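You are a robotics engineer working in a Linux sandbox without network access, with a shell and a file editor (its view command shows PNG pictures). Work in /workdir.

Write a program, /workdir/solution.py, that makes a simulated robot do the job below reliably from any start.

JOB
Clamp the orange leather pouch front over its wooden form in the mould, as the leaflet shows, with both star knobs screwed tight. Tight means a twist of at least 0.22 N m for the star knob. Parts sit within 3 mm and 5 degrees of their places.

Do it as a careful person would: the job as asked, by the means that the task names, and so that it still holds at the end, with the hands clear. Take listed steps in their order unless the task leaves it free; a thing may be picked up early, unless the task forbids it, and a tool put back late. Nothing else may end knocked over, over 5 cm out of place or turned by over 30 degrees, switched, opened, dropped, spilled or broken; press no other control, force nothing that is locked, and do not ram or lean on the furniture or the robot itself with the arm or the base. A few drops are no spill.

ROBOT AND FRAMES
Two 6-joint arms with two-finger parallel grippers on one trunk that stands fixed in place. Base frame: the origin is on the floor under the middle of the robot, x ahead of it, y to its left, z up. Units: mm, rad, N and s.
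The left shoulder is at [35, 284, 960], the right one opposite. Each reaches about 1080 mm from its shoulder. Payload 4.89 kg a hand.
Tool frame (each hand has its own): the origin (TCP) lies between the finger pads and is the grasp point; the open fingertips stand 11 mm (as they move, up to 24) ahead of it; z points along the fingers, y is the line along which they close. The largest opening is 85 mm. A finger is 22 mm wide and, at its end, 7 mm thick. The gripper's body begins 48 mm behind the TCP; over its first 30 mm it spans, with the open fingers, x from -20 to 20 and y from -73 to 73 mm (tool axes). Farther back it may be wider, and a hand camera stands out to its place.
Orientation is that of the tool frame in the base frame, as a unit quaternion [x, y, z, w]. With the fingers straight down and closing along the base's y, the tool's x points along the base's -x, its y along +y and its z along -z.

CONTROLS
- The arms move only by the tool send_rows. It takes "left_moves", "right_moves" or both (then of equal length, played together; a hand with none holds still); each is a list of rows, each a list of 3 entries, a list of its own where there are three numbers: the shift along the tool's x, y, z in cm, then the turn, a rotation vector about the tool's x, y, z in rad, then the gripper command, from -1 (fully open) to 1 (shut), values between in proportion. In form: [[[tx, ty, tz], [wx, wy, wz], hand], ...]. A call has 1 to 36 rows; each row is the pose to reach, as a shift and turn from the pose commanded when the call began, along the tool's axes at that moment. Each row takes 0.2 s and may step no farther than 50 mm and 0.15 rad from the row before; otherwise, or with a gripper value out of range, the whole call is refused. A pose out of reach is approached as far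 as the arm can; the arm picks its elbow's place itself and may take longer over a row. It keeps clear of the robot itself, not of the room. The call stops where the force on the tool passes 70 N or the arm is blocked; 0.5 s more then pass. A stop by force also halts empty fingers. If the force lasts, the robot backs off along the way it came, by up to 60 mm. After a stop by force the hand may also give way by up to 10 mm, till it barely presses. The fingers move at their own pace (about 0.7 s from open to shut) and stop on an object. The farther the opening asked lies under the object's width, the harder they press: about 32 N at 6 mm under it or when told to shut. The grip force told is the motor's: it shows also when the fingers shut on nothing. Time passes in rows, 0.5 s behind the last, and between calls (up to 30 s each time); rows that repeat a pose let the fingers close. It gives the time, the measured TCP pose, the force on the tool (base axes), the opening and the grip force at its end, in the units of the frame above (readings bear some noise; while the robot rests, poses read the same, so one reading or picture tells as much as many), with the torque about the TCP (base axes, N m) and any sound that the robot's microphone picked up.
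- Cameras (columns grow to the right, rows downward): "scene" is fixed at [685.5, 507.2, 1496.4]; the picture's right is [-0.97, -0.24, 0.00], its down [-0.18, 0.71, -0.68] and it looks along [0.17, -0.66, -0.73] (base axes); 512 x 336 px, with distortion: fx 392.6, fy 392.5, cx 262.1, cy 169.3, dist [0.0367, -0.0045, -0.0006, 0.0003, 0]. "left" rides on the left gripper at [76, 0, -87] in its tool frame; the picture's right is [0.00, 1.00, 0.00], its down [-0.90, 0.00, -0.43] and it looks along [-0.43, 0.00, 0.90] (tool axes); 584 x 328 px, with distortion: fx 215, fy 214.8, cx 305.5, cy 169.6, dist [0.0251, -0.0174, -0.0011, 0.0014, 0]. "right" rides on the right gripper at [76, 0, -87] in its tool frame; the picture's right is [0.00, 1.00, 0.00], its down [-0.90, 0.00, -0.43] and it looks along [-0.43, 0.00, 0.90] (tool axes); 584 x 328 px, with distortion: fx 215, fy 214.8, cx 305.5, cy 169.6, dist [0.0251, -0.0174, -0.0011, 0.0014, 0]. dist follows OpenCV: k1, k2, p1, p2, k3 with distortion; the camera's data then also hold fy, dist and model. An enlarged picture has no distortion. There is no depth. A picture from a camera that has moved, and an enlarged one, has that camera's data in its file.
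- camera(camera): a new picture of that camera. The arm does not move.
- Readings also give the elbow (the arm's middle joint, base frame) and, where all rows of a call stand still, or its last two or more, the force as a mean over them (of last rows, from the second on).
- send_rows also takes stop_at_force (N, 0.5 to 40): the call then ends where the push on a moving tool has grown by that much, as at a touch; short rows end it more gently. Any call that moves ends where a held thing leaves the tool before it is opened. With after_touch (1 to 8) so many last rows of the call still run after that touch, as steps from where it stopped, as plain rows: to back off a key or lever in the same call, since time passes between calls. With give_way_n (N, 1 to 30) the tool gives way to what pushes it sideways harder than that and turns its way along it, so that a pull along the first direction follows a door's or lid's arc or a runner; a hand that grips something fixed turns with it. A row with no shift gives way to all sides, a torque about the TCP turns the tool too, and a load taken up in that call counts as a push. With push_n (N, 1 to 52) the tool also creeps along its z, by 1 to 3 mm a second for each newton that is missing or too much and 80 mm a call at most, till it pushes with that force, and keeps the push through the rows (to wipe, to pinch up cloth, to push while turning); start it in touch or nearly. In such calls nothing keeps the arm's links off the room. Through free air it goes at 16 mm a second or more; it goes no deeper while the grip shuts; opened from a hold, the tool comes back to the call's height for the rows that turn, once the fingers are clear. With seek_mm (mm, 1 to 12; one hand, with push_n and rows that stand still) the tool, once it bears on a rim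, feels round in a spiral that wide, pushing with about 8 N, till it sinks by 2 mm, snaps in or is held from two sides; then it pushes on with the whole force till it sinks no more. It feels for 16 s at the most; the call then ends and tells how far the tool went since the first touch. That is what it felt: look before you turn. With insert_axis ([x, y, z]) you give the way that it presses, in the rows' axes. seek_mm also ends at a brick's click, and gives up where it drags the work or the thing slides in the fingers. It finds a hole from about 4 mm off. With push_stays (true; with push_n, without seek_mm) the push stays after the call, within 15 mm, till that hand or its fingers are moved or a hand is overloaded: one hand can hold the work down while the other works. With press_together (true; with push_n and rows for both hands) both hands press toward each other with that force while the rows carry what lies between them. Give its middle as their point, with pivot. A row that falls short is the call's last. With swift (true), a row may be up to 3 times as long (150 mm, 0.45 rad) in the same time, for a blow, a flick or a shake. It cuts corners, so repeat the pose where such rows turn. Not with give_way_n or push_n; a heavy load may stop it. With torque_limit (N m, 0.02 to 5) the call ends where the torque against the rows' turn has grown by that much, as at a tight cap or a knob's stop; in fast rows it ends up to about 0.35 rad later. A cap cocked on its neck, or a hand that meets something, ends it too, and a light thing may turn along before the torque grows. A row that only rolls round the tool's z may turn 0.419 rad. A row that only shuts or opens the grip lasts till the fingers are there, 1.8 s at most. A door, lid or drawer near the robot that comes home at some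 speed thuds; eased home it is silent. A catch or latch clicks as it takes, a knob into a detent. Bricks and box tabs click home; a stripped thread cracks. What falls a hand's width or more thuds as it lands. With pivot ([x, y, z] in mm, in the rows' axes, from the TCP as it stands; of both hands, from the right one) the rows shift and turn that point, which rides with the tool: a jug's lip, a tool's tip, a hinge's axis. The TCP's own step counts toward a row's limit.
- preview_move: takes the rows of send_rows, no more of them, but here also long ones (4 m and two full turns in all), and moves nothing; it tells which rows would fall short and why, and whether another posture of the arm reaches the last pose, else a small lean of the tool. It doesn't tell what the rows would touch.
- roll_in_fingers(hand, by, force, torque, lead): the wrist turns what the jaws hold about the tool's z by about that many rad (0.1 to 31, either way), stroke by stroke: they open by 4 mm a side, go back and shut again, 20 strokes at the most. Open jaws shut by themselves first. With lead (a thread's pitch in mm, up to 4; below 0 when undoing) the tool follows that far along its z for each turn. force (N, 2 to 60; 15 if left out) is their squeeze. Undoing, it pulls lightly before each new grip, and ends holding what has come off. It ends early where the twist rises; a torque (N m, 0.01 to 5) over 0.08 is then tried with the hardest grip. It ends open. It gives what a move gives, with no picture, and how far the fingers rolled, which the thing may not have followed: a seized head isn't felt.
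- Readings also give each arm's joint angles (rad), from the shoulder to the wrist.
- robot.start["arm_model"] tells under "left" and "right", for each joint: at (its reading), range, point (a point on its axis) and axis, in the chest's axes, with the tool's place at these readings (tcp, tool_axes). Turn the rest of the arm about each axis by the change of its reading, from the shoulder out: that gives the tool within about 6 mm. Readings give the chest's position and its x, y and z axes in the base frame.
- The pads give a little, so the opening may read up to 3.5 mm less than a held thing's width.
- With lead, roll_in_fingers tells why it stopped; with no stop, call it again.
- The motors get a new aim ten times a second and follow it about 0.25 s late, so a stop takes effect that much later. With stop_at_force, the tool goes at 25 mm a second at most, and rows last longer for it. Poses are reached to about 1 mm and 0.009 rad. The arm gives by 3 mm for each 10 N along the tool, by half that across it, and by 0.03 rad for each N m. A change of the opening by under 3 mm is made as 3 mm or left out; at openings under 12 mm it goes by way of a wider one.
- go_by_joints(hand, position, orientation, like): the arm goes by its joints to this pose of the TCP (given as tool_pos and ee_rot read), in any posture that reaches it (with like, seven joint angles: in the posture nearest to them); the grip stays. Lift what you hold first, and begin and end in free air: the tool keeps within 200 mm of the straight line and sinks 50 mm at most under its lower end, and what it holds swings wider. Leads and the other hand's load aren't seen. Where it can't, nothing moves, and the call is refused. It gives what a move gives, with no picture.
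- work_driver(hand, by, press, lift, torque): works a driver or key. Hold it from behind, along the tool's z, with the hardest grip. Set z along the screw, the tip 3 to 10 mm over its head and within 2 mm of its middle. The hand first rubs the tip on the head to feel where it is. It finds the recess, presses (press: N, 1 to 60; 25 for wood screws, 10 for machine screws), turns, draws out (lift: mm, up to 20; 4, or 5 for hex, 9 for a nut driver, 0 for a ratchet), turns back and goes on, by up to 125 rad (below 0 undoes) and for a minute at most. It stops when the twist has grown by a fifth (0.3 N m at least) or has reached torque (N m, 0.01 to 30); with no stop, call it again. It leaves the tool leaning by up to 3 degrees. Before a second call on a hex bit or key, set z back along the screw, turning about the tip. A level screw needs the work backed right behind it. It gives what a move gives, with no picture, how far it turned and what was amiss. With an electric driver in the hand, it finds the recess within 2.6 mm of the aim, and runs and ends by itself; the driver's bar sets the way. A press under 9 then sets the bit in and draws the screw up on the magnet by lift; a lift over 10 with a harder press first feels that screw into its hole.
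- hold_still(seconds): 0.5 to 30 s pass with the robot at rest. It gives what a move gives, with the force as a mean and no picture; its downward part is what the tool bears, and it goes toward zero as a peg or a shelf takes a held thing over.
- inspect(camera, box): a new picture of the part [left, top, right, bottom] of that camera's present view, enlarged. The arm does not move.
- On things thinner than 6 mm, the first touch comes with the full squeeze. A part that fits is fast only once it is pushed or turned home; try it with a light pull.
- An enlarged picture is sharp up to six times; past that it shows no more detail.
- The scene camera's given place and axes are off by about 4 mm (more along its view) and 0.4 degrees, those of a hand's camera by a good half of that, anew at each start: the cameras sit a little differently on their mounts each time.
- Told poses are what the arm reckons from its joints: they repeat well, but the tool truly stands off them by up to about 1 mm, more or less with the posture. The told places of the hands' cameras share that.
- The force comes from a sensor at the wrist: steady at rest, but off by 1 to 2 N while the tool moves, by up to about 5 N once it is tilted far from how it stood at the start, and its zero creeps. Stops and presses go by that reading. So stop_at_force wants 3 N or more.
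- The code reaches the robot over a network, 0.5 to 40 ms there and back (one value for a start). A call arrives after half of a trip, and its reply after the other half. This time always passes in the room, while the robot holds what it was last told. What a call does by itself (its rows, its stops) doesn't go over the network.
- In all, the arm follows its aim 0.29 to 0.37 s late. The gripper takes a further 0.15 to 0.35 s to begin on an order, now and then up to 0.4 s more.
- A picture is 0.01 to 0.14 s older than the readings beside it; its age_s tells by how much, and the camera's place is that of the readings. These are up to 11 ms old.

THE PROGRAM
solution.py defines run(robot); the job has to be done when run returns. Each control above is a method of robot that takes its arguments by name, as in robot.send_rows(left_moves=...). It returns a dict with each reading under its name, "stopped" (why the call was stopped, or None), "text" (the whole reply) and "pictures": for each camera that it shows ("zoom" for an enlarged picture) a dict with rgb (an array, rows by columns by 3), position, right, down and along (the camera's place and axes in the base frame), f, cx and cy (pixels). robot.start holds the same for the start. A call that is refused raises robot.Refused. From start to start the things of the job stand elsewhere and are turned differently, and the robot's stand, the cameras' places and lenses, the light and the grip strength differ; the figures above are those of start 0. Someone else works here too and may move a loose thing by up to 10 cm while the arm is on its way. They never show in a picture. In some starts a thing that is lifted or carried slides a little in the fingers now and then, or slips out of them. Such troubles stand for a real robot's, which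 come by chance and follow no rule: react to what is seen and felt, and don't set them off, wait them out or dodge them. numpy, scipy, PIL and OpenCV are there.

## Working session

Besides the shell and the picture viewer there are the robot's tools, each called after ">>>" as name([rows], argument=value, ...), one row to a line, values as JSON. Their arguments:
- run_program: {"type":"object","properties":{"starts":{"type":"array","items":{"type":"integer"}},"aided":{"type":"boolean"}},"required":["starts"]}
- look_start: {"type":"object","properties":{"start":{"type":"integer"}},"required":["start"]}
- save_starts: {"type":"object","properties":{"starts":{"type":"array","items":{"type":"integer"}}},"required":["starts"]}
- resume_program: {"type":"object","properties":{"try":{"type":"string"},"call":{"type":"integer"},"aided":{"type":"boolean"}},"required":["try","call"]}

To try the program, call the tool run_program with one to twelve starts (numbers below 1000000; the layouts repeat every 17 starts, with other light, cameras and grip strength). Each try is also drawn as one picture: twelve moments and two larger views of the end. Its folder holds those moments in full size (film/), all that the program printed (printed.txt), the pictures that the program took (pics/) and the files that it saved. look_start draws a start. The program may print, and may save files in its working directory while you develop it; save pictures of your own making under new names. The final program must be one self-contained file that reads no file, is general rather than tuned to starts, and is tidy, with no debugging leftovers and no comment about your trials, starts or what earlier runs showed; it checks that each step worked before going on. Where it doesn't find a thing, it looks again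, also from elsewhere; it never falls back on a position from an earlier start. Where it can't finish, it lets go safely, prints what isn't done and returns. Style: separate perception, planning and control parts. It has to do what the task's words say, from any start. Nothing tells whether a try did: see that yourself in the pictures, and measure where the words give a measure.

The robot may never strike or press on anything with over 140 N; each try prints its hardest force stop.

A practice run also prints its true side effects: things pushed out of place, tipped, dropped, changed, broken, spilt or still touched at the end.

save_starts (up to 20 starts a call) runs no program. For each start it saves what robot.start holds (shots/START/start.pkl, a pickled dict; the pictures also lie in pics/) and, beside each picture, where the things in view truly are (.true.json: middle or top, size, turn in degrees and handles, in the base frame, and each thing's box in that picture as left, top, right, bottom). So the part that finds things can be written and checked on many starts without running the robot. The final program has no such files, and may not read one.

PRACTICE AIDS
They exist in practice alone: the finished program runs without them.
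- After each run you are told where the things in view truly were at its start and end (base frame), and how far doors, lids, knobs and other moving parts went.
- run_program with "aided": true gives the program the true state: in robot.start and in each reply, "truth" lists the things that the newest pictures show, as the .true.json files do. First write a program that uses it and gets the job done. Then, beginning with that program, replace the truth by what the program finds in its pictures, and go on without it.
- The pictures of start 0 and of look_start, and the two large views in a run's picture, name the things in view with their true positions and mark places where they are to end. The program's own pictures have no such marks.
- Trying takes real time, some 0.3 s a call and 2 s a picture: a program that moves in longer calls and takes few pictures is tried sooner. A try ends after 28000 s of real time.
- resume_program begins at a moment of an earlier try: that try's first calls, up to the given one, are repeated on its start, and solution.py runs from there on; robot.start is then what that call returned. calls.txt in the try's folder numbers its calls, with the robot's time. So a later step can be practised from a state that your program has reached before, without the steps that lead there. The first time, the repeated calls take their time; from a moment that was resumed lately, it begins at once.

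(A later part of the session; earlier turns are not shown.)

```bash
    heights = apply(pose, part.corners)[:, 2]
    return heights.min(), heights.max()

EOF
cat > src/2_perception.py <<'EOF'

# ======================================================================================
# Perception
# ======================================================================================

MAP_CELL = 2.5
WORK_AREA = (400.0, -700.0, 1150.0, 700.0)  # x and y, from and to, of what the arms can work on

# How far a pose may stray from its guess: along and about the part's x, y and z.
LYING_FLAT = (10, 10, 10, 0.002, 0.002, 0.2)
LYING_ANYHOW = (10, 10, 10, 0.15, 0.15, 0.2)
ON_KNOWN_LEVEL = (10, 10, 0.15, 0.002, 0.002, 0.3)
IN_FINGERS = (5, 3, 5, 0.05, 0.1, 0.05)
CAMERA_MOUNT = (4, 4, 4, 0.003, 0.003, 0.005)


def camera_pose(picture):
    axes = np.column_stack([picture["right"], picture["down"], picture["along"]])
    return make_pose(picture["position"], Rotation.from_matrix(axes).as_matrix())


class View:
    """An undistorted picture of a hand camera, with where the camera and the tool stood."""

    def __init__(self, picture, camera, tool, opening):
        self.image = picture["rgb"].astype(np.float32)
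        self.shape = self.image.shape[:2]
        self.focal = picture["f"]
        self.centre = np.array([picture["cx"], picture["cy"]]) - 0.5
        self.camera, self.tool = camera, tool
        self.eye = camera[:3, 3]
        self.gripper = self.mask([apply(tool, solid) for solid in finger_solids(opening)], margin=1.5)

    def project(self, points):
        local = (points - self.eye) @ self.camera[:3, :3]
        return self.centre + self.focal * local[..., :2] / np.maximum(local[..., 2:], 1.0)

    def scale_at(self, point):
        """Pixels to the mm at a point."""
        return self.focal / max((point - self.eye) @ self.camera[:3, 2], 1.0)

    def along_sight(self, pose, height, pivot):
        """The pose lifted by height, its point pivot staying on its line of sight."""
        sight = apply(pose, pivot) - self.eye
        return shift(*(sight * height / sight[2])) @ pose

    def mask(self, solids, margin=0.0):
        """The pixels that convex solids cover, with a margin in mm."""
        mask = np.zeros(self.shape, np.uint8)
        for solid in solids:
            outline = cv2.convexHull(np.clip(self.project(solid), -4000, 4000).round().astype(np.int32))
            cv2.fillConvexPoly(mask, outline, 1)
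            if margin:
                width = min(2 * margin * self.scale_at(solid.mean(0)), 60)
                cv2.polylines(mask, [outline], True, 1, max(1, round(width)))
        return mask.astype(bool)

    @cached_property
    def colours(self):
        """The material that each pixel shows. The green mat sets white balance and exposure."""
        logs = np.log(cv2.GaussianBlur(self.image, (0, 0), 0.8) + 4)
        red, blue, bright = logs[..., 0] - logs[..., 1], logs[..., 2] - logs[..., 1], logs[..., 1]
        green = (red < -0.1) & (red + blue < -0.35) & (bright > 3.6) & ~self.gripper
        if green.mean() > 0.03:
            red = red - np.median(red[green]) - 0.37
            blue = blue - np.median(blue[green]) - 0.2
            bright = bright - np.percentile(bright[green], 60)
        else:
            bright = bright - math.log(90)
        return np.select(
            [self.gripper,
             (red < -0.15) & (red + blue < -0.3),
             red > 0.48,
             (red > 0.06) & ((blue < -0.42) | ((blue < -0.2) & (bright > 0.15))),
             (red < 0.2) & (bright < -0.3),
             (np.abs(red) < 0.16) & (blue > -0.2)],
            [HIDDEN, MAT, LEATHER, WOOD, DARK, METAL], OTHER).astype(np.uint8)

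    def colour_map(self, area, z, cell=MAP_CELL):
        """The materials seen on the level plane at height z; rows run along y, columns along x."""
        xs, ys = np.meshgrid(np.arange(area[0], area[2], cell), np.arange(area[1], area[3], cell))
        pixels = self.project(np.dstack([xs, ys, np.full_like(xs, z)])).astype(np.float32)
        return cv2.remap(self.colours, pixels, None, cv2.INTER_NEAREST, borderValue=HIDDEN)


def find_mat_height(left, right):
    """The height at which two views agree best on what is mat and what is not."""
    def agreement(z):
        maps = [view.colour_map(WORK_AREA, z, cell=6.0) for view in (left, right)]
        seen = (maps[0] != HIDDEN) & (maps[1] != HIDDEN)
        a, b = ((colours == MAT) & seen for colours in maps)
        return (a & b).sum() / ((a | b).sum() + 50)

    lowest_eye = min(left.eye[2], right.eye[2])
    return max(np.arange(lowest_eye - 650, lowest_eye - 200, 4.0), key=agreement)


def bare_mat(views, z):
    """Map of the work area: where the mat lies bare in the views."""
    maps = np.array([view.colour_map(WORK_AREA, z) for view in views])
    bare = (maps == MAT).any(0) & ((maps == MAT) | (maps == HIDDEN)).all(0)
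    count, patches, stats, _ = cv2.connectedComponentsWithStats(bare.astype(np.uint8), connectivity=4)
    areas = stats[1:, cv2.CC_STAT_AREA]
    return np.isin(patches, 1 + np.flatnonzero(areas > 0.2 * areas.max())) if count > 1 else bare


def mat_outline(bare):
    """Corners of the mat, or None where too little of it shows."""
    cells = np.argwhere(bare)[:, ::-1] * MAP_CELL + WORK_AREA[:2]
    return cv2.boxPoints(cv2.minAreaRect(cells.astype(np.float32))) if len(cells) > 4000 else None


def footprint_filter(part, yaw):
    """A kernel that rewards the part's colour on its footprint and punishes it just outside."""
    half = math.ceil((np.linalg.norm(part.size[:2]) / 2 + 16) / MAP_CELL)
    inside = np.zeros((2 * half + 1,) * 2, np.uint8)
    for solid in placed(part, turn(z=yaw)):
        cv2.fillConvexPoly(inside, cv2.convexHull((solid[:, :2] / MAP_CELL + half).round().astype(np.int32)), 1)
    away = cv2.distanceTransform(1 - inside, cv2.DIST_L2, 3) * MAP_CELL
    border = np.where(away < 16, np.minimum(away, 8), 0)
    return (inside / inside.sum() - border / border.sum()).astype(np.float32)


def spot(view, part, z, outline, ignore=()):
    """Rough level poses, likeliest first, of what looks like the part on or at the mat.

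    Which end is which stays open. z is the height that the part is taken to stand on, and
    pixels of the colours in ignore count neither for nor against it.
    """
    area = (*(outline.min(0) - 150), *(outline.max(0) + 150))
    colours = view.colour_map(area, z + 0.6 * part.size[2])
    evidence = np.where(np.isin(colours, (HIDDEN, *ignore)), 0.3, colours == part.colour).astype(np.float32)
    yaws = np.arange(36 if part.symmetry == 1 else 1) * math.pi / 36
    scores = np.array([cv2.filter2D(evidence, -1, footprint_filter(part, yaw)) for yaw in yaws])
    best, found = scores.max(0), []
    for _ in range(12):
        row, column = np.unravel_index(best.argmax(), best.shape)
        if best[row, column] < 0.33:
            break
        x, y = area[0] + column * MAP_CELL, area[1] + row * MAP_CELL
        if cv2.pointPolygonTest(outline, (float(x), float(y)), True) > -30:
            found.append(level(x, y, z, yaws[scores[:, row, column].argmax()]))
        cv2.circle(best, (int(column), int(row)), round(0.4 * part.size[0] / MAP_CELL) + 4, 0, -1)
    return found


def find_edges(image, pixels, normals, printed, span):
    """How far along its normal an edge lies from each pixel, and how strong that edge is."""
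    step = 0.5 if span < 5 else 1.0
    arm = round(2 / step)
    count = math.ceil(span / step) + 1
    offsets = np.arange(-count - arm, count + arm + 1) * step
    line = pixels[:, None] + offsets[:, None] * normals[:, None]
    sideways = (normals[:, ::-1] * (1, -1))[:, None]
    profiles = sum(cv2.remap(image, (line + k * sideways).astype(np.float32), None, cv2.INTER_CUBIC,
                             borderMode=cv2.BORDER_REPLICATE) for k in (-1.2, 0, 1.2)) / 3

    def at(k):
        return profiles[:, arm + k:profiles.shape[1] - arm + k]

    rise = np.linalg.norm(at(arm) + at(arm // 2) - at(-arm) - at(-arm // 2), axis=2) / 2
    strengths = np.where(printed[:, None], 2 * (np.minimum(at(arm), at(-arm)) - at(0)).mean(2), rise)
    before, here, after = strengths[:, :-2], strengths[:, 1:-1], strengths[:, 2:]
    offsets = offsets[arm + 1:-arm - 1]
    peaks = np.where((here >= before) & (here > after), np.maximum(here, 0), 0)
    pick = np.arange(len(pixels)), np.argmax(np.sqrt(peaks) * np.exp(-0.5 * (offsets / span) ** 2), axis=1)
    bend = np.minimum(before[pick] - 2 * here[pick] + after[pick], -1e-6)
    return offsets[pick[1]] + step * np.clip((before[pick] - after[pick]) / (2 * bend), -1, 1), peaks[pick]


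@dataclass
class Fit:
    pose: np.ndarray
    support: float  # share of the part's edges in view that the picture confirms
    in_view: float  # share of the part's edges that are in view


def edges_in_view(view, part, pose, hidden):
    """The part's edge points that the view can show, with their pixels and normals there."""
    seen = [rim.seen_from(apply(inverse(pose), view.eye)) for rim in part.rims]
    points, tangents = (np.vstack(arrays) for arrays in zip(*seen))
    printed = np.concatenate([np.full(len(p), rim.printed) for rim, (p, _) in zip(part.rims, seen)])
    pixels = view.project(apply(pose, points))
    along = unit(view.project(apply(pose, points + 0.1 * tangents)) - pixels)
    shown = ((pixels > 3) & (pixels < np.array(view.shape[::-1]) - 4)).all(1)
    shown[shown] = ~hidden[tuple(pixels[shown].round().astype(int).T[::-1])]
    return points[shown], pixels[shown], along[shown, ::-1] * (1, -1), printed[shown], shown.mean()


def fit_edges(view, part, guess, freedom, hidden, span=6.0):
    """Move the part from its guessed pose until its edges lie on those of the picture.

    Edges are sought up to span mm away at first, then ever nearer.
    """
    pose, weak = guess, 10.0
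    scale = view.scale_at(apply(guess, part.middle))
    stiffness = 1 / np.square(freedom)
    for reach in [s for s in (9, 9, 6, 6, 4, 2.5, 1.5, 1, 0.7) if s <= span]:
        reach = max(reach * scale, 1.5)
        points, pixels, normals, printed, _ = edges_in_view(view, part, pose, hidden)
        if len(points) < 12:
            return Fit(pose, 0.0, 0.0)
        offsets, strengths = find_edges(view.image, pixels, normals, printed, reach)
        local = apply(inverse(view.camera) @ pose, points)
        pull = np.c_[normals, -(normals * local[:, :2]).sum(1) / local[:, 2]] * view.focal / local[:, 2:]
        pull = pull @ view.camera[:3, :3].T @ pose[:3, :3]
        slopes = np.c_[pull, np.cross(points, pull)]
        strayed = inverse(guess) @ pose
        strayed = np.r_[strayed[:3, 3], rotation_of(strayed)]
        change, tolerance = np.zeros(6), max(reach / 4, 0.5)
        for width in (3 * tolerance, 1.5 * tolerance, tolerance, tolerance):
            weights = (strengths > weak) / (1 + ((offsets - slopes @ change) / width) ** 2) ** 2
            weighted = slopes.T * weights / (2 * tolerance) ** 2
            change = np.linalg.solve(weighted @ slopes + np.diag(stiffness), weighted @ offsets - stiffness * strayed)
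        pose = pose @ shift(*change[:3]) @ turn(*change[3:])
    points, pixels, normals, printed, in_view = edges_in_view(view, part, pose, hidden)
    if len(points) < 12:
        return Fit(pose, 0.0, 0.0)
    tolerance = max(0.5 * scale, 1.0)
    offsets, strengths = find_edges(view.image, pixels, normals, printed, 1.5 * tolerance)
    return Fit(pose, float(np.mean((np.abs(offsets) < tolerance) & (strengths > weak))), in_view)


def best_fit(view, part, guesses, freedom, hidden, span=6.0, enough=2.0):
    """The best supported fit from several guesses; the first that is good enough ends the search."""
    best = Fit(np.eye(4), -1.0, 0.0)
    for guess in guesses:
        fit = fit_edges(view, part, guess, freedom, hidden, span)
        if fit.support > best.support:
            best = fit
        if best.support >= enough:
            break
    return best


def colour_share(view, part, pose, hidden):
    """How much of the part's outline in the picture has the part's colour."""
    covered = view.mask(placed(part, pose)) & ~hidden
    return float((view.colours[covered] == part.colour).mean()) if covered.any() else 0.0


def is_convincing(view, part, fit, hidden, support=0.7):
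    return fit.support >= support and fit.in_view >= 0.25 and colour_share(view, part, fit.pose, hidden) > 0.45


def turned_variants(part, pose):
    """The poses that a rough sighting cannot tell apart."""
    if part.symmetry == 1:
        return [pose, pose @ HALF_TURN]
    return [pose @ turn(z=k * math.tau / part.symmetry / 3) for k in range(3)]


def measure_lying(view, part, guess, mat_z, covers=()):
    """The pose of a part that lies near guess, flat or propped up on something; else None."""
    hidden = view.gripper | view.mask(covers, margin=1.5)
    variants = turned_variants(part, guess)
    small = part.symmetry > 1
    fit = best_fit(view, part, variants, ON_KNOWN_LEVEL if small else LYING_FLAT, hidden, span=9)
    if fit.support < 0.8:
        lifts = [mat_z + height - guess[2, 3] for height in (0, 10, BASE_TOP, KNOB_SEAT, STUD_TOP)]
        leans = [turn(), *(turn(x=a) for a in (0.25, -0.25)), *(turn(y=a) for a in (0.2, -0.2))]
        guesses = [view.along_sight(pose, lift, part.middle) @ lean
                   for lean in leans for lift in lifts for pose in variants]
        other = best_fit(view, part, guesses, LYING_ANYHOW, hidden, span=9, enough=0.9)
        if other.support > fit.support + 0.05:
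            fit = best_fit(view, part, turned_variants(part, other.pose), LYING_ANYHOW, hidden)
    elif not small:
        fit = fit_edges(view, part, fit.pose, LYING_ANYHOW, hidden, span=1.5)
    if not is_convincing(view, part, fit, hidden):
        return None
    return levelled(fit.pose) if tilt_of(fit.pose) < 0.025 else fit.pose


def measure_held(view, part, expected):
    """The pose in the tool frame of the part in the fingers, which may have slid; else None."""
    slides = sorted(itertools.product((0, 7, -7, 15, -15), (0, 6, 12), (0, 0.15, -0.15, 0.35, -0.35)),
                    key=lambda s: abs(s[0]) + s[1] + 50 * abs(s[2]))
    pads = shift(z=tip_reach(part.grip_width) - 6)
    guesses = [view.tool @ shift(x, 0, z) @ pads @ turn(y=pitch) @ inverse(pads) @ expected for x, z, pitch in slides]
    fit = best_fit(view, part, guesses, IN_FINGERS, view.gripper, span=4, enough=0.85)
    return inverse(view.tool) @ fit.pose if is_convincing(view, part, fit, view.gripper, 0.6) else None


def measure_mount(view):
    """Where the camera truly sits in the tool frame, from the open finger pads; else None."""
    offsets = sorted(itertools.product((0, 3, -3, 6, -6), repeat=3), key=np.linalg.norm)[:60]
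    nothing = np.zeros(view.shape, bool)
    fit = best_fit(view, OPEN_PADS, [view.tool @ shift(*offset) for offset in offsets], CAMERA_MOUNT, nothing,
                   span=2.5, enough=0.95)
    return inverse(fit.pose) @ view.camera if fit.support > 0.75 else None

EOF
cat > src/3_planning.py <<'EOF'

# ======================================================================================
# Planning
# ======================================================================================

JAW_MARGIN = 14.0    # how much wider than a part the jaws open round it
CARRY_MARGIN = 16.0  # how far a carried part passes over the highest thing on the mat


class Reach:
    """Closed-form reach of one arm, in the posture that it starts in."""

    MAX_STRETCH = 0.994
    ROLL_MARGIN = 0.12

    def __init__(self, model, chest, tool):
        points, axes = apply(chest, model["point"]), np.array(model["axis"]) @ chest[:3, :3].T
        normal, fingers = axes[1], tool[:3, 2]
        self.shoulder = np.r_[points[0, :2], points[1, 2]]
        self.length = sum(np.linalg.norm(np.cross(points[b] - points[a], normal)) for a, b in ((1, 3), (3, 4)))
        self.side_offset = (points[5] - points[0]) @ normal
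        self.hand_length = (tool[:3, 3] - points[5]) @ fingers
        self.wrist_offset = (tool[:3, 3] - points[4]) @ unit(np.cross(normal, fingers))
        self.roll_sign = np.sign(axes[6] @ fingers)
        self.roll_limit = min(np.abs(model["range"][6])) - self.ROLL_MARGIN
        self.roll_zero = 0.0
        self.roll_zero = model["at"][6] - self.posture(tool)[1]

    def posture(self, tool):
        """How far the arm is stretched (1 is straight), and the angle of its last joint."""
        wrist = tool[:3, 3] - self.hand_length * tool[:3, 2] - self.shoulder
        bearing = math.atan2(wrist[1], wrist[0]) + math.acos(np.clip(self.side_offset / math.hypot(*wrist[:2]), -1, 1))
        normal = np.array([math.cos(bearing), math.sin(bearing), 0.0])
        link = unit(np.cross(normal, tool[:3, 2]))
        stretch = np.linalg.norm(wrist - self.side_offset * normal - self.wrist_offset * link) / self.length
        roll = self.roll_sign * math.atan2(-link @ tool[:3, 1], link @ tool[:3, 0])
        return stretch, wrap(roll + self.roll_zero)

    def allows(self, tool):
        stretch, roll = self.posture(tool)
        return stretch < self.MAX_STRETCH and abs(roll) < self.roll_limit

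    def nearest(self, tool):
        """The pose, drawn towards the shoulder and rolled as far as needed to be within reach."""
        inward = np.r_[unit(self.shoulder[:2] - tool[:2, 3]), 0.0]
        for _ in range(100):
            stretch, roll = self.posture(tool)
            if stretch >= self.MAX_STRETCH:
                tool = shift(*(4 * inward)) @ tool
            elif abs(roll) >= self.roll_limit:
                tool = tool @ turn(z=-0.05 * self.roll_sign * np.sign(roll))
            else:
                break
        return tool

    def path(self, start, goal):
        """The straight way to goal, as a function of the share gone, and the angle turned on it.

        The hand rolls the way round that its last joint has room for.
        """
        step = inverse(start) @ goal
        tip_axis = np.cross((0, 0, 1), step[:3, 2])
        tip = unit(tip_axis) * math.atan2(np.linalg.norm(tip_axis), step[2, 2])
        roll = yaw_of(inverse(turn(*tip)) @ step)
        joint_roll = self.roll_sign * (self.posture(goal)[1] - self.posture(start)[1])
        roll += math.tau * round((joint_roll - roll) / math.tau)

        def pose_at(share):
            return start @ shift(*(share * step[:3, 3])) @ turn(*(share * tip)) @ turn(z=share * roll)

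        return pose_at, math.hypot(np.linalg.norm(tip), roll)


def grasp_pose(part, x, y, heading, lean):
    """The tool's pose in the part's frame; it leans about the line along which the jaws close."""
    tips = shift(x, y, part.tip_height + 11 * abs(math.sin(lean)))
    return tips @ turn(z=heading) @ POINTING_DOWN @ turn(y=lean) @ shift(z=-tip_reach(part.grip_width))


def grasp_options(part, into_mould):
    """All grasps of a part, each with its cost. Upright grasps in the middle are cheapest."""
    if part is KNOB:
        headings = [(k * math.pi / 6, 0.2 * (k % 2)) for k in range(12)]
    else:
        headings = [(0.0, 0.0), (math.pi, 0.0)]
    if into_mould and part in (KNOB, FRAME):
        leans = (0.0,)
    else:
        leans = (0.0, 0.2, -0.2, 0.4, -0.4)
    return [(grasp_pose(part, x, y, heading, lean), place_cost + heading_cost + 5 * abs(lean))
            for x, y, place_cost in part.grip_places for heading, heading_cost in headings for lean in leans]


def finger_clearance(tool, opening, obstacles):
    """How near the open fingers come to the obstacles, (part, pose) pairs, on their way down."""
    pieces = finger_solids(opening)[:4]
    points = np.vstack([(piece[:, None] + piece[None]).reshape(-1, 3) / 2 for piece in pieces])
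    points = apply(tool, np.unique(points, axis=0))
    points = np.vstack([points + (0, 0, height) for height in (0, 12, 24, 36)])
    clearance = 20.0
    for part, pose in obstacles:
        if flat_distance(pose, tool) < part.size[0] / 2 + 110:
            local = apply(inverse(pose), points)
            clearance = min(clearance, *((local @ f[:, :3].T + f[:, 3]).max(1).min() for f in part.faces))
    return clearance


@dataclass
class Transfer:
    side: str
    grasp: np.ndarray  # the tool's pose in the part's frame
    goal: np.ndarray
    cost: float
    into_mould: bool


class Planner:
    """Chooses hands, grasps and resting places, given what lies where."""

    def __init__(self, reaches, obstacles, mat_z):
        self.reaches, self.obstacles, self.mat_z = reaches, obstacles, mat_z
        self.carry_z = CARRY_MARGIN + max([mat_z + STUD_TOP] + [height_range(*thing)[1] for thing in obstacles])

    def reach_cost(self, side, pose, grasp):
        """The cost of holding a part at pose and at carrying height over it; None if out of reach."""
        reach, tool = self.reaches[side], pose @ grasp
        over = raised(tool, max(self.carry_z - pose[2, 3], 0.0))
        if not (reach.allows(tool) and reach.allows(over)):
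            return None
        return 60 * max(reach.posture(over)[0] - 0.98, 0.0)

    def transfer(self, part, pose, goals, into_mould, sides=("left", "right")):
        """The cheapest way for one hand to bring the part from pose to one of the goals, or None."""
        options = []
        for grasp, grasp_cost in grasp_options(part, into_mould):
            picks = {side: cost for side in sides if (cost := self.reach_cost(side, pose, grasp)) is not None}
            if not picks:
                continue
            clearance = finger_clearance(pose @ grasp, part.grip_width + JAW_MARGIN, self.obstacles)
            crowding = 0.5 * max(5 - clearance, 0.0) + 8 * (clearance < 0)
            for (side, pick_cost), goal in itertools.product(picks.items(), goals):
                place_cost = self.reach_cost(side, goal, grasp)
                if place_cost is not None:
                    rolls = [self.reaches[side].posture(end @ grasp)[1] for end in (pose, goal)]
                    rolling = 0.25 * abs(rolls[1] - rolls[0]) + 0.04 * (abs(rolls[0]) + abs(rolls[1]))
                    cost = grasp_cost + crowding + pick_cost + place_cost + rolling
                    options.append(Transfer(side, grasp, goal, cost, into_mould))
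        return min(options, key=lambda option: option.cost, default=None)

    def free_places(self, part, bare):
        """Level poses at which the part and the fingers round it fit on the bare mat."""
        room = cv2.distanceTransform(bare.astype(np.uint8), cv2.DIST_L2, 5) * MAP_CELL
        radius = max(part.size[1] / 2 + 10, part.grip_width / 2 + 26)
        spine = np.linspace(-1, 1, 7)[:, None] * (part.size[0] / 2 - 0.35 * part.size[1], 0, 0)
        cells = np.argwhere(room[::8, ::8] > radius)[:, ::-1] * 8 * MAP_CELL + WORK_AREA[:2]
        places = []
        for (x, y), k in itertools.product(cells, range(8 if part.symmetry == 1 else 1)):
            pose = level(x, y, self.mat_z, k * math.pi / 4)
            columns, rows = ((apply(pose, spine)[:, :2] - WORK_AREA[:2]) / MAP_CELL).round().astype(int).T
            if room[rows.clip(0, room.shape[0] - 1), columns.clip(0, room.shape[1] - 1)].min() > radius:
                places.append(pose)
        return places

    def relay(self, part, pose, seats, bare):
        """A transfer to a free place on the mat from which a hand can bring the part to its seat."""
        def remoteness(place):
            detour = flat_distance(place, pose) + flat_distance(place, seats[0])
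            return 0.3 * detour + max(np.linalg.norm(place[:3, 3] - r.shoulder) for r in self.reaches.values())

        options = []
        for place in sorted(self.free_places(part, bare), key=remoteness)[:60:3]:
            first = self.transfer(part, pose, [place], into_mould=False)
            second = first and self.transfer(part, place, seats, into_mould=True)
            if second:
                options.append((first.cost + second.cost + 0.004 * remoteness(place), first))
        return min(options, key=lambda option: option[0], default=(None, None))[1]

EOF
cat > src/4_control.py <<'EOF'

# ======================================================================================
# Control
# ======================================================================================


class Setback(Exception):
    """A step did not work out; it can be tried afresh."""


class GiveUp(Exception):
    """The job cannot be finished."""


class Arm:
    """One arm with its gripper and its camera."""

    MAX_ROWS = 34

    def __init__(self, robot, side):
        self.robot, self.side = robot, side
        start = robot.start
        self._read(start)
        self.aim = self.pose
        self.jaws = -1.0
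        chest = make_pose(start["chest position"], np.transpose(start["chest axes"]))
        self.reach = Reach(start["arm_model"][side], chest, self.pose)
        self.lens = start["pictures"][side]
        self.told_mount = inverse(self.pose) @ camera_pose(self.lens)
        self.mount = self.told_mount

    def _read(self, reply):
        side = self.side
        self.pose = make_pose(reply[f"{side}_tool_pos"], Rotation.from_quat(reply[f"{side}_ee_rot"]).as_matrix())
        self.opening = reply[f"{side}_finger_gap"]
        self.force = np.array(reply[f"{side}_ft_force"])
        self.torque = np.array(reply[f"{side}_wrist_torque"])
        self.stopped = reply["stopped"]

    def _send(self, poses, **options):
        """Play the poses as rows. After a stop the arm's aim is where it has got to."""
        steps = [inverse(self.aim) @ pose for pose in poses]
        rows = [[(step[:3, 3] / 10).tolist(), rotation_of(step).tolist(), self.jaws] for step in steps]
        self._read(self.robot.send_rows(**{f"{self.side}_moves": rows}, **options))
        self.aim = self.pose if self.stopped or "push_n" in options else poses[-1]
        if self.stopped and "left the tool" in self.stopped:
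            raise Setback("the part slipped out of the fingers")

    def move(self, goal, speed=180.0, turn_speed=0.45):
        """Go to goal through free air, easing in and out."""
        pose_at, angle = self.reach.path(self.aim, goal)
        rows = max(distance(self.aim, goal) / speed, angle / turn_speed) / 0.2
        legs = max(1, math.ceil(max(rows / (self.MAX_ROWS - 4), angle / 3.0)))
        count = math.ceil(rows / legs) + 2
        ramp = np.minimum(np.minimum(np.arange(count) + 1, count - np.arange(count)), 2.0)
        for leg in range(legs):
            shares = (leg + np.r_[np.cumsum(ramp) / ramp.sum(), 1.0]) / legs
            self._send([pose_at(share) for share in shares])
            if self.stopped:
                raise Setback(f"the {self.side} hand was stopped on its way")
        if distance(self.pose, goal) > 6 or angle_between(self.pose, goal) > 0.06:
            self.aim = self.pose
            raise Setback(f"the {self.side} hand fell short of its pose")

    def settle(self, goal):
        """Go to goal and take out what the joints leave of the way."""
        self.move(goal, speed=60.0)
        for _ in range(2):
            if distance(self.pose, goal) < 0.45 and angle_between(self.pose, goal) < 0.005:
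                break
            self.aim = self.pose
            self.move(goal)

    def feel_towards(self, goal, force, step=3.0):
        """Go slowly towards goal; tells whether the tool met something on the way."""
        pose_at, _ = self.reach.path(self.aim, goal)
        count = min(max(1, math.ceil(distance(self.aim, goal) / step)), self.MAX_ROWS)
        self._send([pose_at((k + 1) / count) for k in range(count)], stop_at_force=force)
        return bool(self.stopped)

    def seek_down(self, force, radius):
        """Feel round in a spiral for the way down, then push on."""
        down = (self.aim[:3, :3].T @ (0, 0, -1)).tolist()
        self._send([self.aim] * 4, push_n=force, seek_mm=radius, insert_axis=down)

    def set_opening(self, opening):
        self.jaws = float(np.clip(1 - 2 * opening / FULL_OPENING, -1, 1))
        self._send([self.aim] * 2)

    def holds(self, part):
        return self.jaws > 0.99 and abs(self.opening - part.grip_width) < 4.5

    def rise_to(self, z):
        if self.aim[2, 3] < z - 1:
            self.move(self.reach.nearest(raised(self.aim, z - self.aim[2, 3])), speed=120.0)

    def screw(self, angle, torque):
        """Turn what is between the jaws down its thread; tells whether the torque was reached."""
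        self._read(self.robot.roll_in_fingers(hand=self.side, by=angle, torque=torque,
                                              lead=math.copysign(THREAD_PITCH, angle)))
        self.aim, self.jaws = self.pose, 1 - 2 * self.opening / FULL_OPENING
        return bool(self.stopped) and "torque asked for" in self.stopped

    def picture(self, points=None, margin=12.0):
        """The camera's whole view, or the view enlarged round points with a margin in mm."""
        limits = np.array(self.lens["rgb"].shape[1::-1])
        low, high = np.zeros(2), limits
        if points is not None:
            local = apply(inverse(self.pose @ self.mount), points)
            depth = np.maximum(local[:, 2:], 20.0)
            pixels = (self.lens["cx"], self.lens["cy"]) + self.lens["f"] * local[:, :2] / depth
            border = self.lens["f"] * margin / depth
            low = np.clip((pixels - border).min(0), 0, limits - limits // 6)
            high = np.clip((pixels + border).max(0), low + limits // 6, limits)
        shot = self.robot.inspect(camera=self.side, box=[int(v) for v in (*low, *high)])["pictures"]["zoom"]
        tool = camera_pose(shot) @ inverse(self.told_mount)
        return View(shot, tool @ self.mount, tool, self.opening)

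    def calibrate(self):
        """Find the camera's true place on the hand; tells whether that worked."""
        mount = measure_mount(self.picture(apply(self.pose, OPEN_PADS.corners), margin=8.0))
        if mount is not None:
            self.mount = mount
        return mount is not None

EOF
```

```text
(no output)
```

```bash
cd /workdir; ls -la . src dev runs; cat src/1_parts.py
```

```text
.:
total 40
drwxr-xr-x  8 agent agent 4096 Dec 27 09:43 .
drwxr-xr-x 22 root  root  4096 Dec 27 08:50 ..
drwxr-xr-x  2 agent agent 4096 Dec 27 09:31 dev
drwxr-xr-x  2 agent agent 4096 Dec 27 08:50 pics
drwxr-xr-x 12 agent agent 4096 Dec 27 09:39 runs
drwxr-xr-x 19 agent agent 4096 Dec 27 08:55 shots
-rw-r--r--  1 agent agent 4387 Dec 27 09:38 solution.py
drwxr-xr-x  2 agent agent 4096 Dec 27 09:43 src
drwxr-xr-x  3 agent agent 4096 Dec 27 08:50 start0

dev:
total 36524
drwxr-xr-x 2 agent agent     4096 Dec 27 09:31 .
drwxr-xr-x 8 agent agent     4096 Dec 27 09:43 ..
-rw-r--r-- 1 agent agent     1430 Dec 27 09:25 col.py
-rw-r--r-- 1 agent agent  7479272 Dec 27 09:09 exp5.pkl
-rw-r--r-- 1 agent agent 10931183 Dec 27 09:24 exp7.pkl
-rw-r--r-- 1 agent agent     7412 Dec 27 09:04 geo.py
-rw-r--r-- 1 agent agent     1558 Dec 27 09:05 geo2.py
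-rw-r--r-- 1 agent agent     1081 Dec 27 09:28 geo3.py
-rw-r--r-- 1 agent agent 15483328 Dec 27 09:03 geo4.pkl
-rw-r--r-- 1 agent agent     4983 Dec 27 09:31 geo4.py
-rw-r--r-- 1 agent agent      701 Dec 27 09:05 geo4fit.pkl
-rw-r--r-- 1 agent agent      701 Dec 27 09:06 geo4fit2.pkl
-rw-r--r-- 1 agent agent     2925 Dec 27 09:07 lib0.py
-rw-r--r-- 1 agent agent      570 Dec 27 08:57 mont.py
-rw-r--r-- 1 agent agent  3442118 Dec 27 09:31 mounts.pkl
-rw-r--r-- 1 agent agent      990 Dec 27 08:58 reach.py

runs:
total 48
drwxr-xr-x 12 agent agent 4096 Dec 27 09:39 .
drwxr-xr-x  8 agent agent 4096 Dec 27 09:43 ..
drwxr-xr-x  4 agent agent 4096 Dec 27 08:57 002_start0
drwxr-xr-x  4 agent agent 4096 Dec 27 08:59 003_start4
drwxr-xr-x  4 agent agent 4096 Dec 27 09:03 004_start4
drwxr-xr-x  4 agent agent 4096 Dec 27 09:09 005_start4
drwxr-xr-x  4 agent agent 4096 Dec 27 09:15 006_start4
drwxr-xr-x  4 agent agent 4096 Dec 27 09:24 007_start4
drwxr-xr-x  4 agent agent 4096 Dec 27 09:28 008_start10
drwxr-xr-x  4 agent agent 4096 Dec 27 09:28 008_start4
drwxr-xr-x  4 agent agent 4096 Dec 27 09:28 008_start6
drwxr-xr-x  4 agent agent 4096 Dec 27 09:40 009_start0

src:
total 56
drwxr-xr-x 2 agent agent  4096 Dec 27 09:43 .
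drwxr-xr-x 8 agent agent  4096 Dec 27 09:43 ..
-rw-r--r-- 1 agent agent 11798 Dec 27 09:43 1_parts.py
-rw-r--r-- 1 agent agent 14858 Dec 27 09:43 2_perception.py
-rw-r--r-- 1 agent agent  8979 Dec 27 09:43 3_planning.py
-rw-r--r-- 1 agent agent  5910 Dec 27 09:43 4_control.py
"""Clamp a moulded leather pouch front over its wooden form, as the leaflet shows.

The form goes onto the two pins of the mould base, the pouch front over the form, the clamp
frame onto the two studs, and a star knob is screwed tight on each stud.

Lengths are in mm and angles in rad; a pose is a 4 x 4 matrix in the robot's base frame.
"""
import itertools
import math
from dataclasses import dataclass, field
from functools import cached_property

import cv2
import numpy as np
from scipy.spatial import ConvexHull
from scipy.spatial.transform import Rotation

# ======================================================================================
# Geometry
# ======================================================================================


def make_pose(position, rotation):
    pose = np.eye(4)
    pose[:3, :3], pose[:3, 3] = rotation, position
    return pose


def shift(x=0.0, y=0.0, z=0.0):
    return make_pose((x, y, z), np.eye(3))


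def turn(x=0.0, y=0.0, z=0.0):
    """The pose turned by a rotation vector."""
    return make_pose(0.0, cv2.Rodrigues(np.array([x, y, z], float))[0])


def level(x, y, z, yaw):
    return shift(x, y, z) @ turn(z=yaw)


def inverse(pose):
    return make_pose(-pose[:3, :3].T @ pose[:3, 3], pose[:3, :3].T)


def apply(pose, points):
    return np.asarray(points, float) @ pose[:3, :3].T + pose[:3, 3]


def raised(pose, height):
    return shift(z=height) @ pose


def levelled(pose):
    return level(*pose[:3, 3], yaw_of(pose))


def yaw_of(pose):
    return math.atan2(pose[1, 0], pose[0, 0])


def tilt_of(pose):
    return math.acos(np.clip(pose[2, 2], -1.0, 1.0))


def rotation_of(pose):
    return Rotation.from_matrix(pose[:3, :3]).as_rotvec()


def distance(a, b):
    return float(np.linalg.norm(a[:3, 3] - b[:3, 3]))


def flat_distance(a, b):
    return float(np.linalg.norm(a[:2, 3] - b[:2, 3]))


def angle_between(a, b):
    return float(np.linalg.norm(rotation_of(inverse(a) @ b)))


def unit(vectors):
    return vectors / (np.linalg.norm(vectors, axis=-1, keepdims=True) + 1e-12)


def wrap(angle):
    return (angle + math.pi) % math.tau - math.pi


HALF_TURN = turn(z=math.pi)
POINTING_DOWN = turn(y=math.pi)

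# ======================================================================================
# Shapes of the parts and of the gripper
#
# A part's own frame lies in the middle of its underside, with x towards its round end.
# ======================================================================================

HIDDEN, OTHER, MAT, METAL, WOOD, LEATHER, DARK = range(7)

BASE_TOP = 18.0
FRAME_SEAT = 20.4
KNOB_SEAT = 32.4
STUD_TOP = 47.0
STUD_X = 88.0
THREAD_PITCH = 1.25
FULL_OPENING = 85.0


def rounded_outline(length, width, back_radius, front_radius, spacing=3.0):
    """Points and outward normals round a rectangle with rounded corners."""
    radii = (front_radius, back_radius, back_radius, front_radius)
    signs = ((1, 1), (-1, 1), (-1, -1), (1, -1))
    centres = [np.multiply(s, (length / 2 - r, width / 2 - r)) for s, r in zip(signs, radii)]
    points, normals = [], []

    def steps(extent):
        count = round(extent / spacing)
        return (np.arange(count) + 0.5) / max(count, 1)

    for k, radius in enumerate(radii):
        for angle in (k + steps(radius * math.pi / 2)) * math.pi / 2:
            normals.append(np.array([math.cos(angle), math.sin(angle)]))
            points.append(centres[k] + radius * normals[-1])
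        normal = np.array([math.cos((k + 1) * math.pi / 2), math.sin((k + 1) * math.pi / 2)])
        first, last = centres[k] + radius * normal, centres[(k + 1) % 4] + radii[(k + 1) % 4] * normal
        for share in steps(np.linalg.norm(last - first)):
            points.append(first + share * (last - first))
            normals.append(normal)
    return np.array(points), np.array(normals)


def circle_outline(x, diameter, count=20):
    angles = np.arange(count) * math.tau / count
    normals = np.c_[np.cos(angles), np.sin(angles)]
    return (x, 0.0) + normals * diameter / 2, normals


def star_outline(radius, depth, lobes=6, count=72):
    angles = np.arange(count) * math.tau / count
    outward, along = np.c_[np.cos(angles), np.sin(angles)], np.c_[-np.sin(angles), np.cos(angles)]
    radii = (radius - depth * np.cos(lobes * angles))[:, None]
    slopes = (depth * lobes * np.sin(lobes * angles))[:, None]
    return radii * outward, unit(radii * outward - slopes * along)


def extruded(outline, profile):
    """Corner points of a solid whose outline is set out by profile: (offset, height) pairs."""
    points, normals = outline
    return np.vstack([np.c_[points + offset * normals, np.full(len(points), z)] for offset, z in profile])


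def block(xs, ys, zs):
    return np.array(list(itertools.product(xs, ys, zs)), float)


class Rim:
    """An edge that a camera sees: the outermost line of a wall that runs round an outline."""

    def __init__(self, outline, profile, printed=False):
        self.points, self.normals = outline
        self.profile = np.array(profile, float)
        self.printed = printed

    def seen_from(self, eye):
        """Points and tangents of the edge for an eye at this place in the part's frame."""
        offsets, heights = self.profile.T
        outward = ((self.points - eye[:2]) * self.normals).sum(1)[:, None] + offsets
        outermost = np.argmax(outward / np.maximum(eye[2] - heights, 1.0), axis=1)
        points = np.c_[self.points + self.normals * offsets[outermost, None], heights[outermost]]
        return points, np.c_[-self.normals[:, 1], self.normals[:, 0], np.zeros(len(points))]


class Ridges:
    """Straight edges, each given by its two ends, that look alike from every place."""

    printed = False

    def __init__(self, segments, spacing=1.5):
        runs = [np.linspace(a, b, max(6, round(math.dist(a, b) / spacing))) for a, b in segments]
        self.points = np.vstack(runs)
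        self.tangents = np.vstack([np.tile(unit(run[-1] - run[0]), (len(run), 1)) for run in runs])

    def seen_from(self, eye):
        return self.points, self.tangents


@dataclass(eq=False)
class Part:
    name: str
    colour: int
    rims: list              # the edges that the cameras measure
    solids: list            # corner points of the convex pieces that it is made of
    symmetry: int = 1       # how many times it looks the same in a full turn
    grip_width: float = 0.0
    tip_height: float = 0.0  # of the fingertips over its underside while it is held
    grip_places: list = field(default_factory=list)  # (x, y, cost) of the middle of the fingers

    @cached_property
    def corners(self):
        points = np.vstack(self.solids)
        return points[ConvexHull(points).vertices]

    @cached_property
    def faces(self):
        return [np.unique(ConvexHull(solid).equations.round(4), axis=0) for solid in self.solids]

    @cached_property
    def size(self):
        return np.ptp(self.corners, axis=0)

    @cached_property
    def middle(self):
        return (self.corners.min(0) + self.corners.max(0)) / 2


def _base():
    return Part("mould base", METAL,
                rims=[Rim(rounded_outline(220, 110.1, 0.1, 0.1, 5), [(0, BASE_TOP - 0.8)]),
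                      Rim(rounded_outline(101.6, 47.5, 7.9, 23.75, 2.5), [(0, BASE_TOP)], printed=True)],
                solids=[block((-110, 110), (-55, 55), (0, BASE_TOP))])


def _stud():
    outline = circle_outline(0, 8, 32)
    return Part("stud", METAL, rims=[Rim(outline, [(0, STUD_TOP - 1), (-1, STUD_TOP)])],
                solids=[extruded(circle_outline(0, 8, 8), [(0, BASE_TOP), (0, STUD_TOP)])])


def _form():
    outline, profile = rounded_outline(100, 46, 7.2, 23), [(0, 0), (-1.6, 18.6), (-5.8, 24)]
    return Part("form", WOOD,
                rims=[Rim(outline, profile), Rim(circle_outline(24, 6.6), [(0, 24)]),
                      Rim(circle_outline(-28, 8.6), [(0, 24)])],
                solids=[extruded(rounded_outline(100, 46, 7.2, 23, 6), profile)],
                grip_width=45, tip_height=5.5, grip_places=[(0, 0, 0), (-15, 0, 0.6), (12, 0, 0.6)])


def _pouch():
    flange, dome = [(0, 0), (0, 2.4)], [(-12.4, 2.4), (-14.2, 19.5), (-16.8, 23.2), (-20.6, 27.8)]
    coarse = rounded_outline(132.2, 78.2, 23.4, 39.1, 7)
    return Part("pouch front", LEATHER,
                rims=[Rim(rounded_outline(132.2, 78.2, 23.4, 39.1), flange[1:] + dome[1:])],
                solids=[extruded(coarse, flange), extruded(coarse, dome)],
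                grip_width=53, tip_height=6.5, grip_places=[(0, 0, 0), (-18, 0, 0.6), (14, 0, 0.6)])


def _frame():
    top, thick = [(0, 12)], (0, 12)
    fillets = [np.array([(x, side * y, z) for x, y in ((55, 28), (39, 28), (55, 12)) for z in thick], float)
               for side in (1, -1)]
    return Part("clamp frame", WOOD,
                rims=[Rim(rounded_outline(210, 100, 6.3, 6.3, 4), top),
                      Rim(rounded_outline(110.1, 56.2, 12.3, 28.1), top),
                      Rim(circle_outline(STUD_X, 9.4), top), Rim(circle_outline(-STUD_X, 9.4), top)],
                solids=[block((-105, 105), (28, 50), thick), block((-105, 105), (-50, -28), thick),
                        block((55, 105), (-50, 50), thick), block((-105, -55), (-50, 50), thick), *fillets],
                grip_width=22, tip_height=1.5, grip_places=[(0, 39, 0), (0, -39, 0)])


def _knob():
    return Part("star knob", DARK,
                rims=[Rim(star_outline(17.9, 1.5), [(0, 14), (0, 22), (-0.9, 24.1), (-3.1, 25)]),
                      Rim(circle_outline(0, 8.6), [(0, 25)])],
                solids=[extruded(circle_outline(0, 37.6, 18), [(0, 14), (0, 23), (-2, 25)]),
                        extruded(circle_outline(0, 19, 12), [(0, 0), (0, 14)])],
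                symmetry=6, grip_width=37, tip_height=13, grip_places=[(0, 0, 0)])


def _open_pads():
    """Edges of the two finger pads, fully open, in the tool frame."""
    edges = [((11, 49.3, -22), (11, 49.3, 2)), ((11, 44.15, -22), (11, 44.15, 2)),
             ((-11, 42.7, -18), (-11, 42.7, 2)), ((10.5, 44.8, 8), (10.5, 48.3, 8)),
             ((11, 45, -26.95), (11, 48.5, -26.95)), ((-4, 42.6, 10.4), (4, 42.6, 10.4))]
    both = [np.multiply(edge, (1, side, 1)) for edge in edges for side in (1, -1)]
    return Part("finger pads", DARK, rims=[Ridges(both)], solids=[block((-11, 11), (-50, 50), (-27, 11))])


BASE, STUD, FORM, POUCH, FRAME, KNOB, OPEN_PADS = _base(), _stud(), _form(), _pouch(), _frame(), _knob(), _open_pads()
STUDS = (shift(x=STUD_X), shift(x=-STUD_X))
SEATS = {FORM: shift(z=BASE_TOP), POUCH: shift(z=BASE_TOP), FRAME: shift(z=FRAME_SEAT)}


def tip_reach(opening):
    """How far the fingertips stand ahead of the TCP: they swing on links 56.8 mm long."""
    return math.sqrt(56.8 ** 2 - (opening / 2 - 5.44) ** 2) - 32.03


def finger_solids(opening):
    """Convex pieces of both fingers in the tool frame, from the tips back."""
    y, z = opening / 2, tip_reach(opening)
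    sections = [(11, [(y, z), (y + 7.5, z), (y, z - 39), (y + 7.5, z - 39)]),
                (8, [(y + 5, z - 11), (y + 12, z - 13), (y + 15, z - 40), (y + 5, z - 40)]),
                (14, [(y + 3, z - 38), (y + 17, z - 37), (y + 28, z - 49), (y + 28, z - 58), (y, z - 58)]),
                (20, [(y + 1, z - 50), (y + 14, z - 50), (6, -85), (20, -85)]),
                (10, [(y + 20, z - 46), (y + 31, z - 47), (y + 37, z - 57), (45, -90), (20, -90)])]
    return [np.array([(x, side * y, z) for y, z in section for x in (half, -half)], float)
            for half, section in sections for side in (1, -1)]


def placed(part, pose):
    """The part's convex pieces at this pose."""
    return [apply(pose, solid) for solid in part.solids]


def height_range(part, pose):
    heights = apply(pose, part.corners)[:, 2]
    return heights.min(), heights.max()
```

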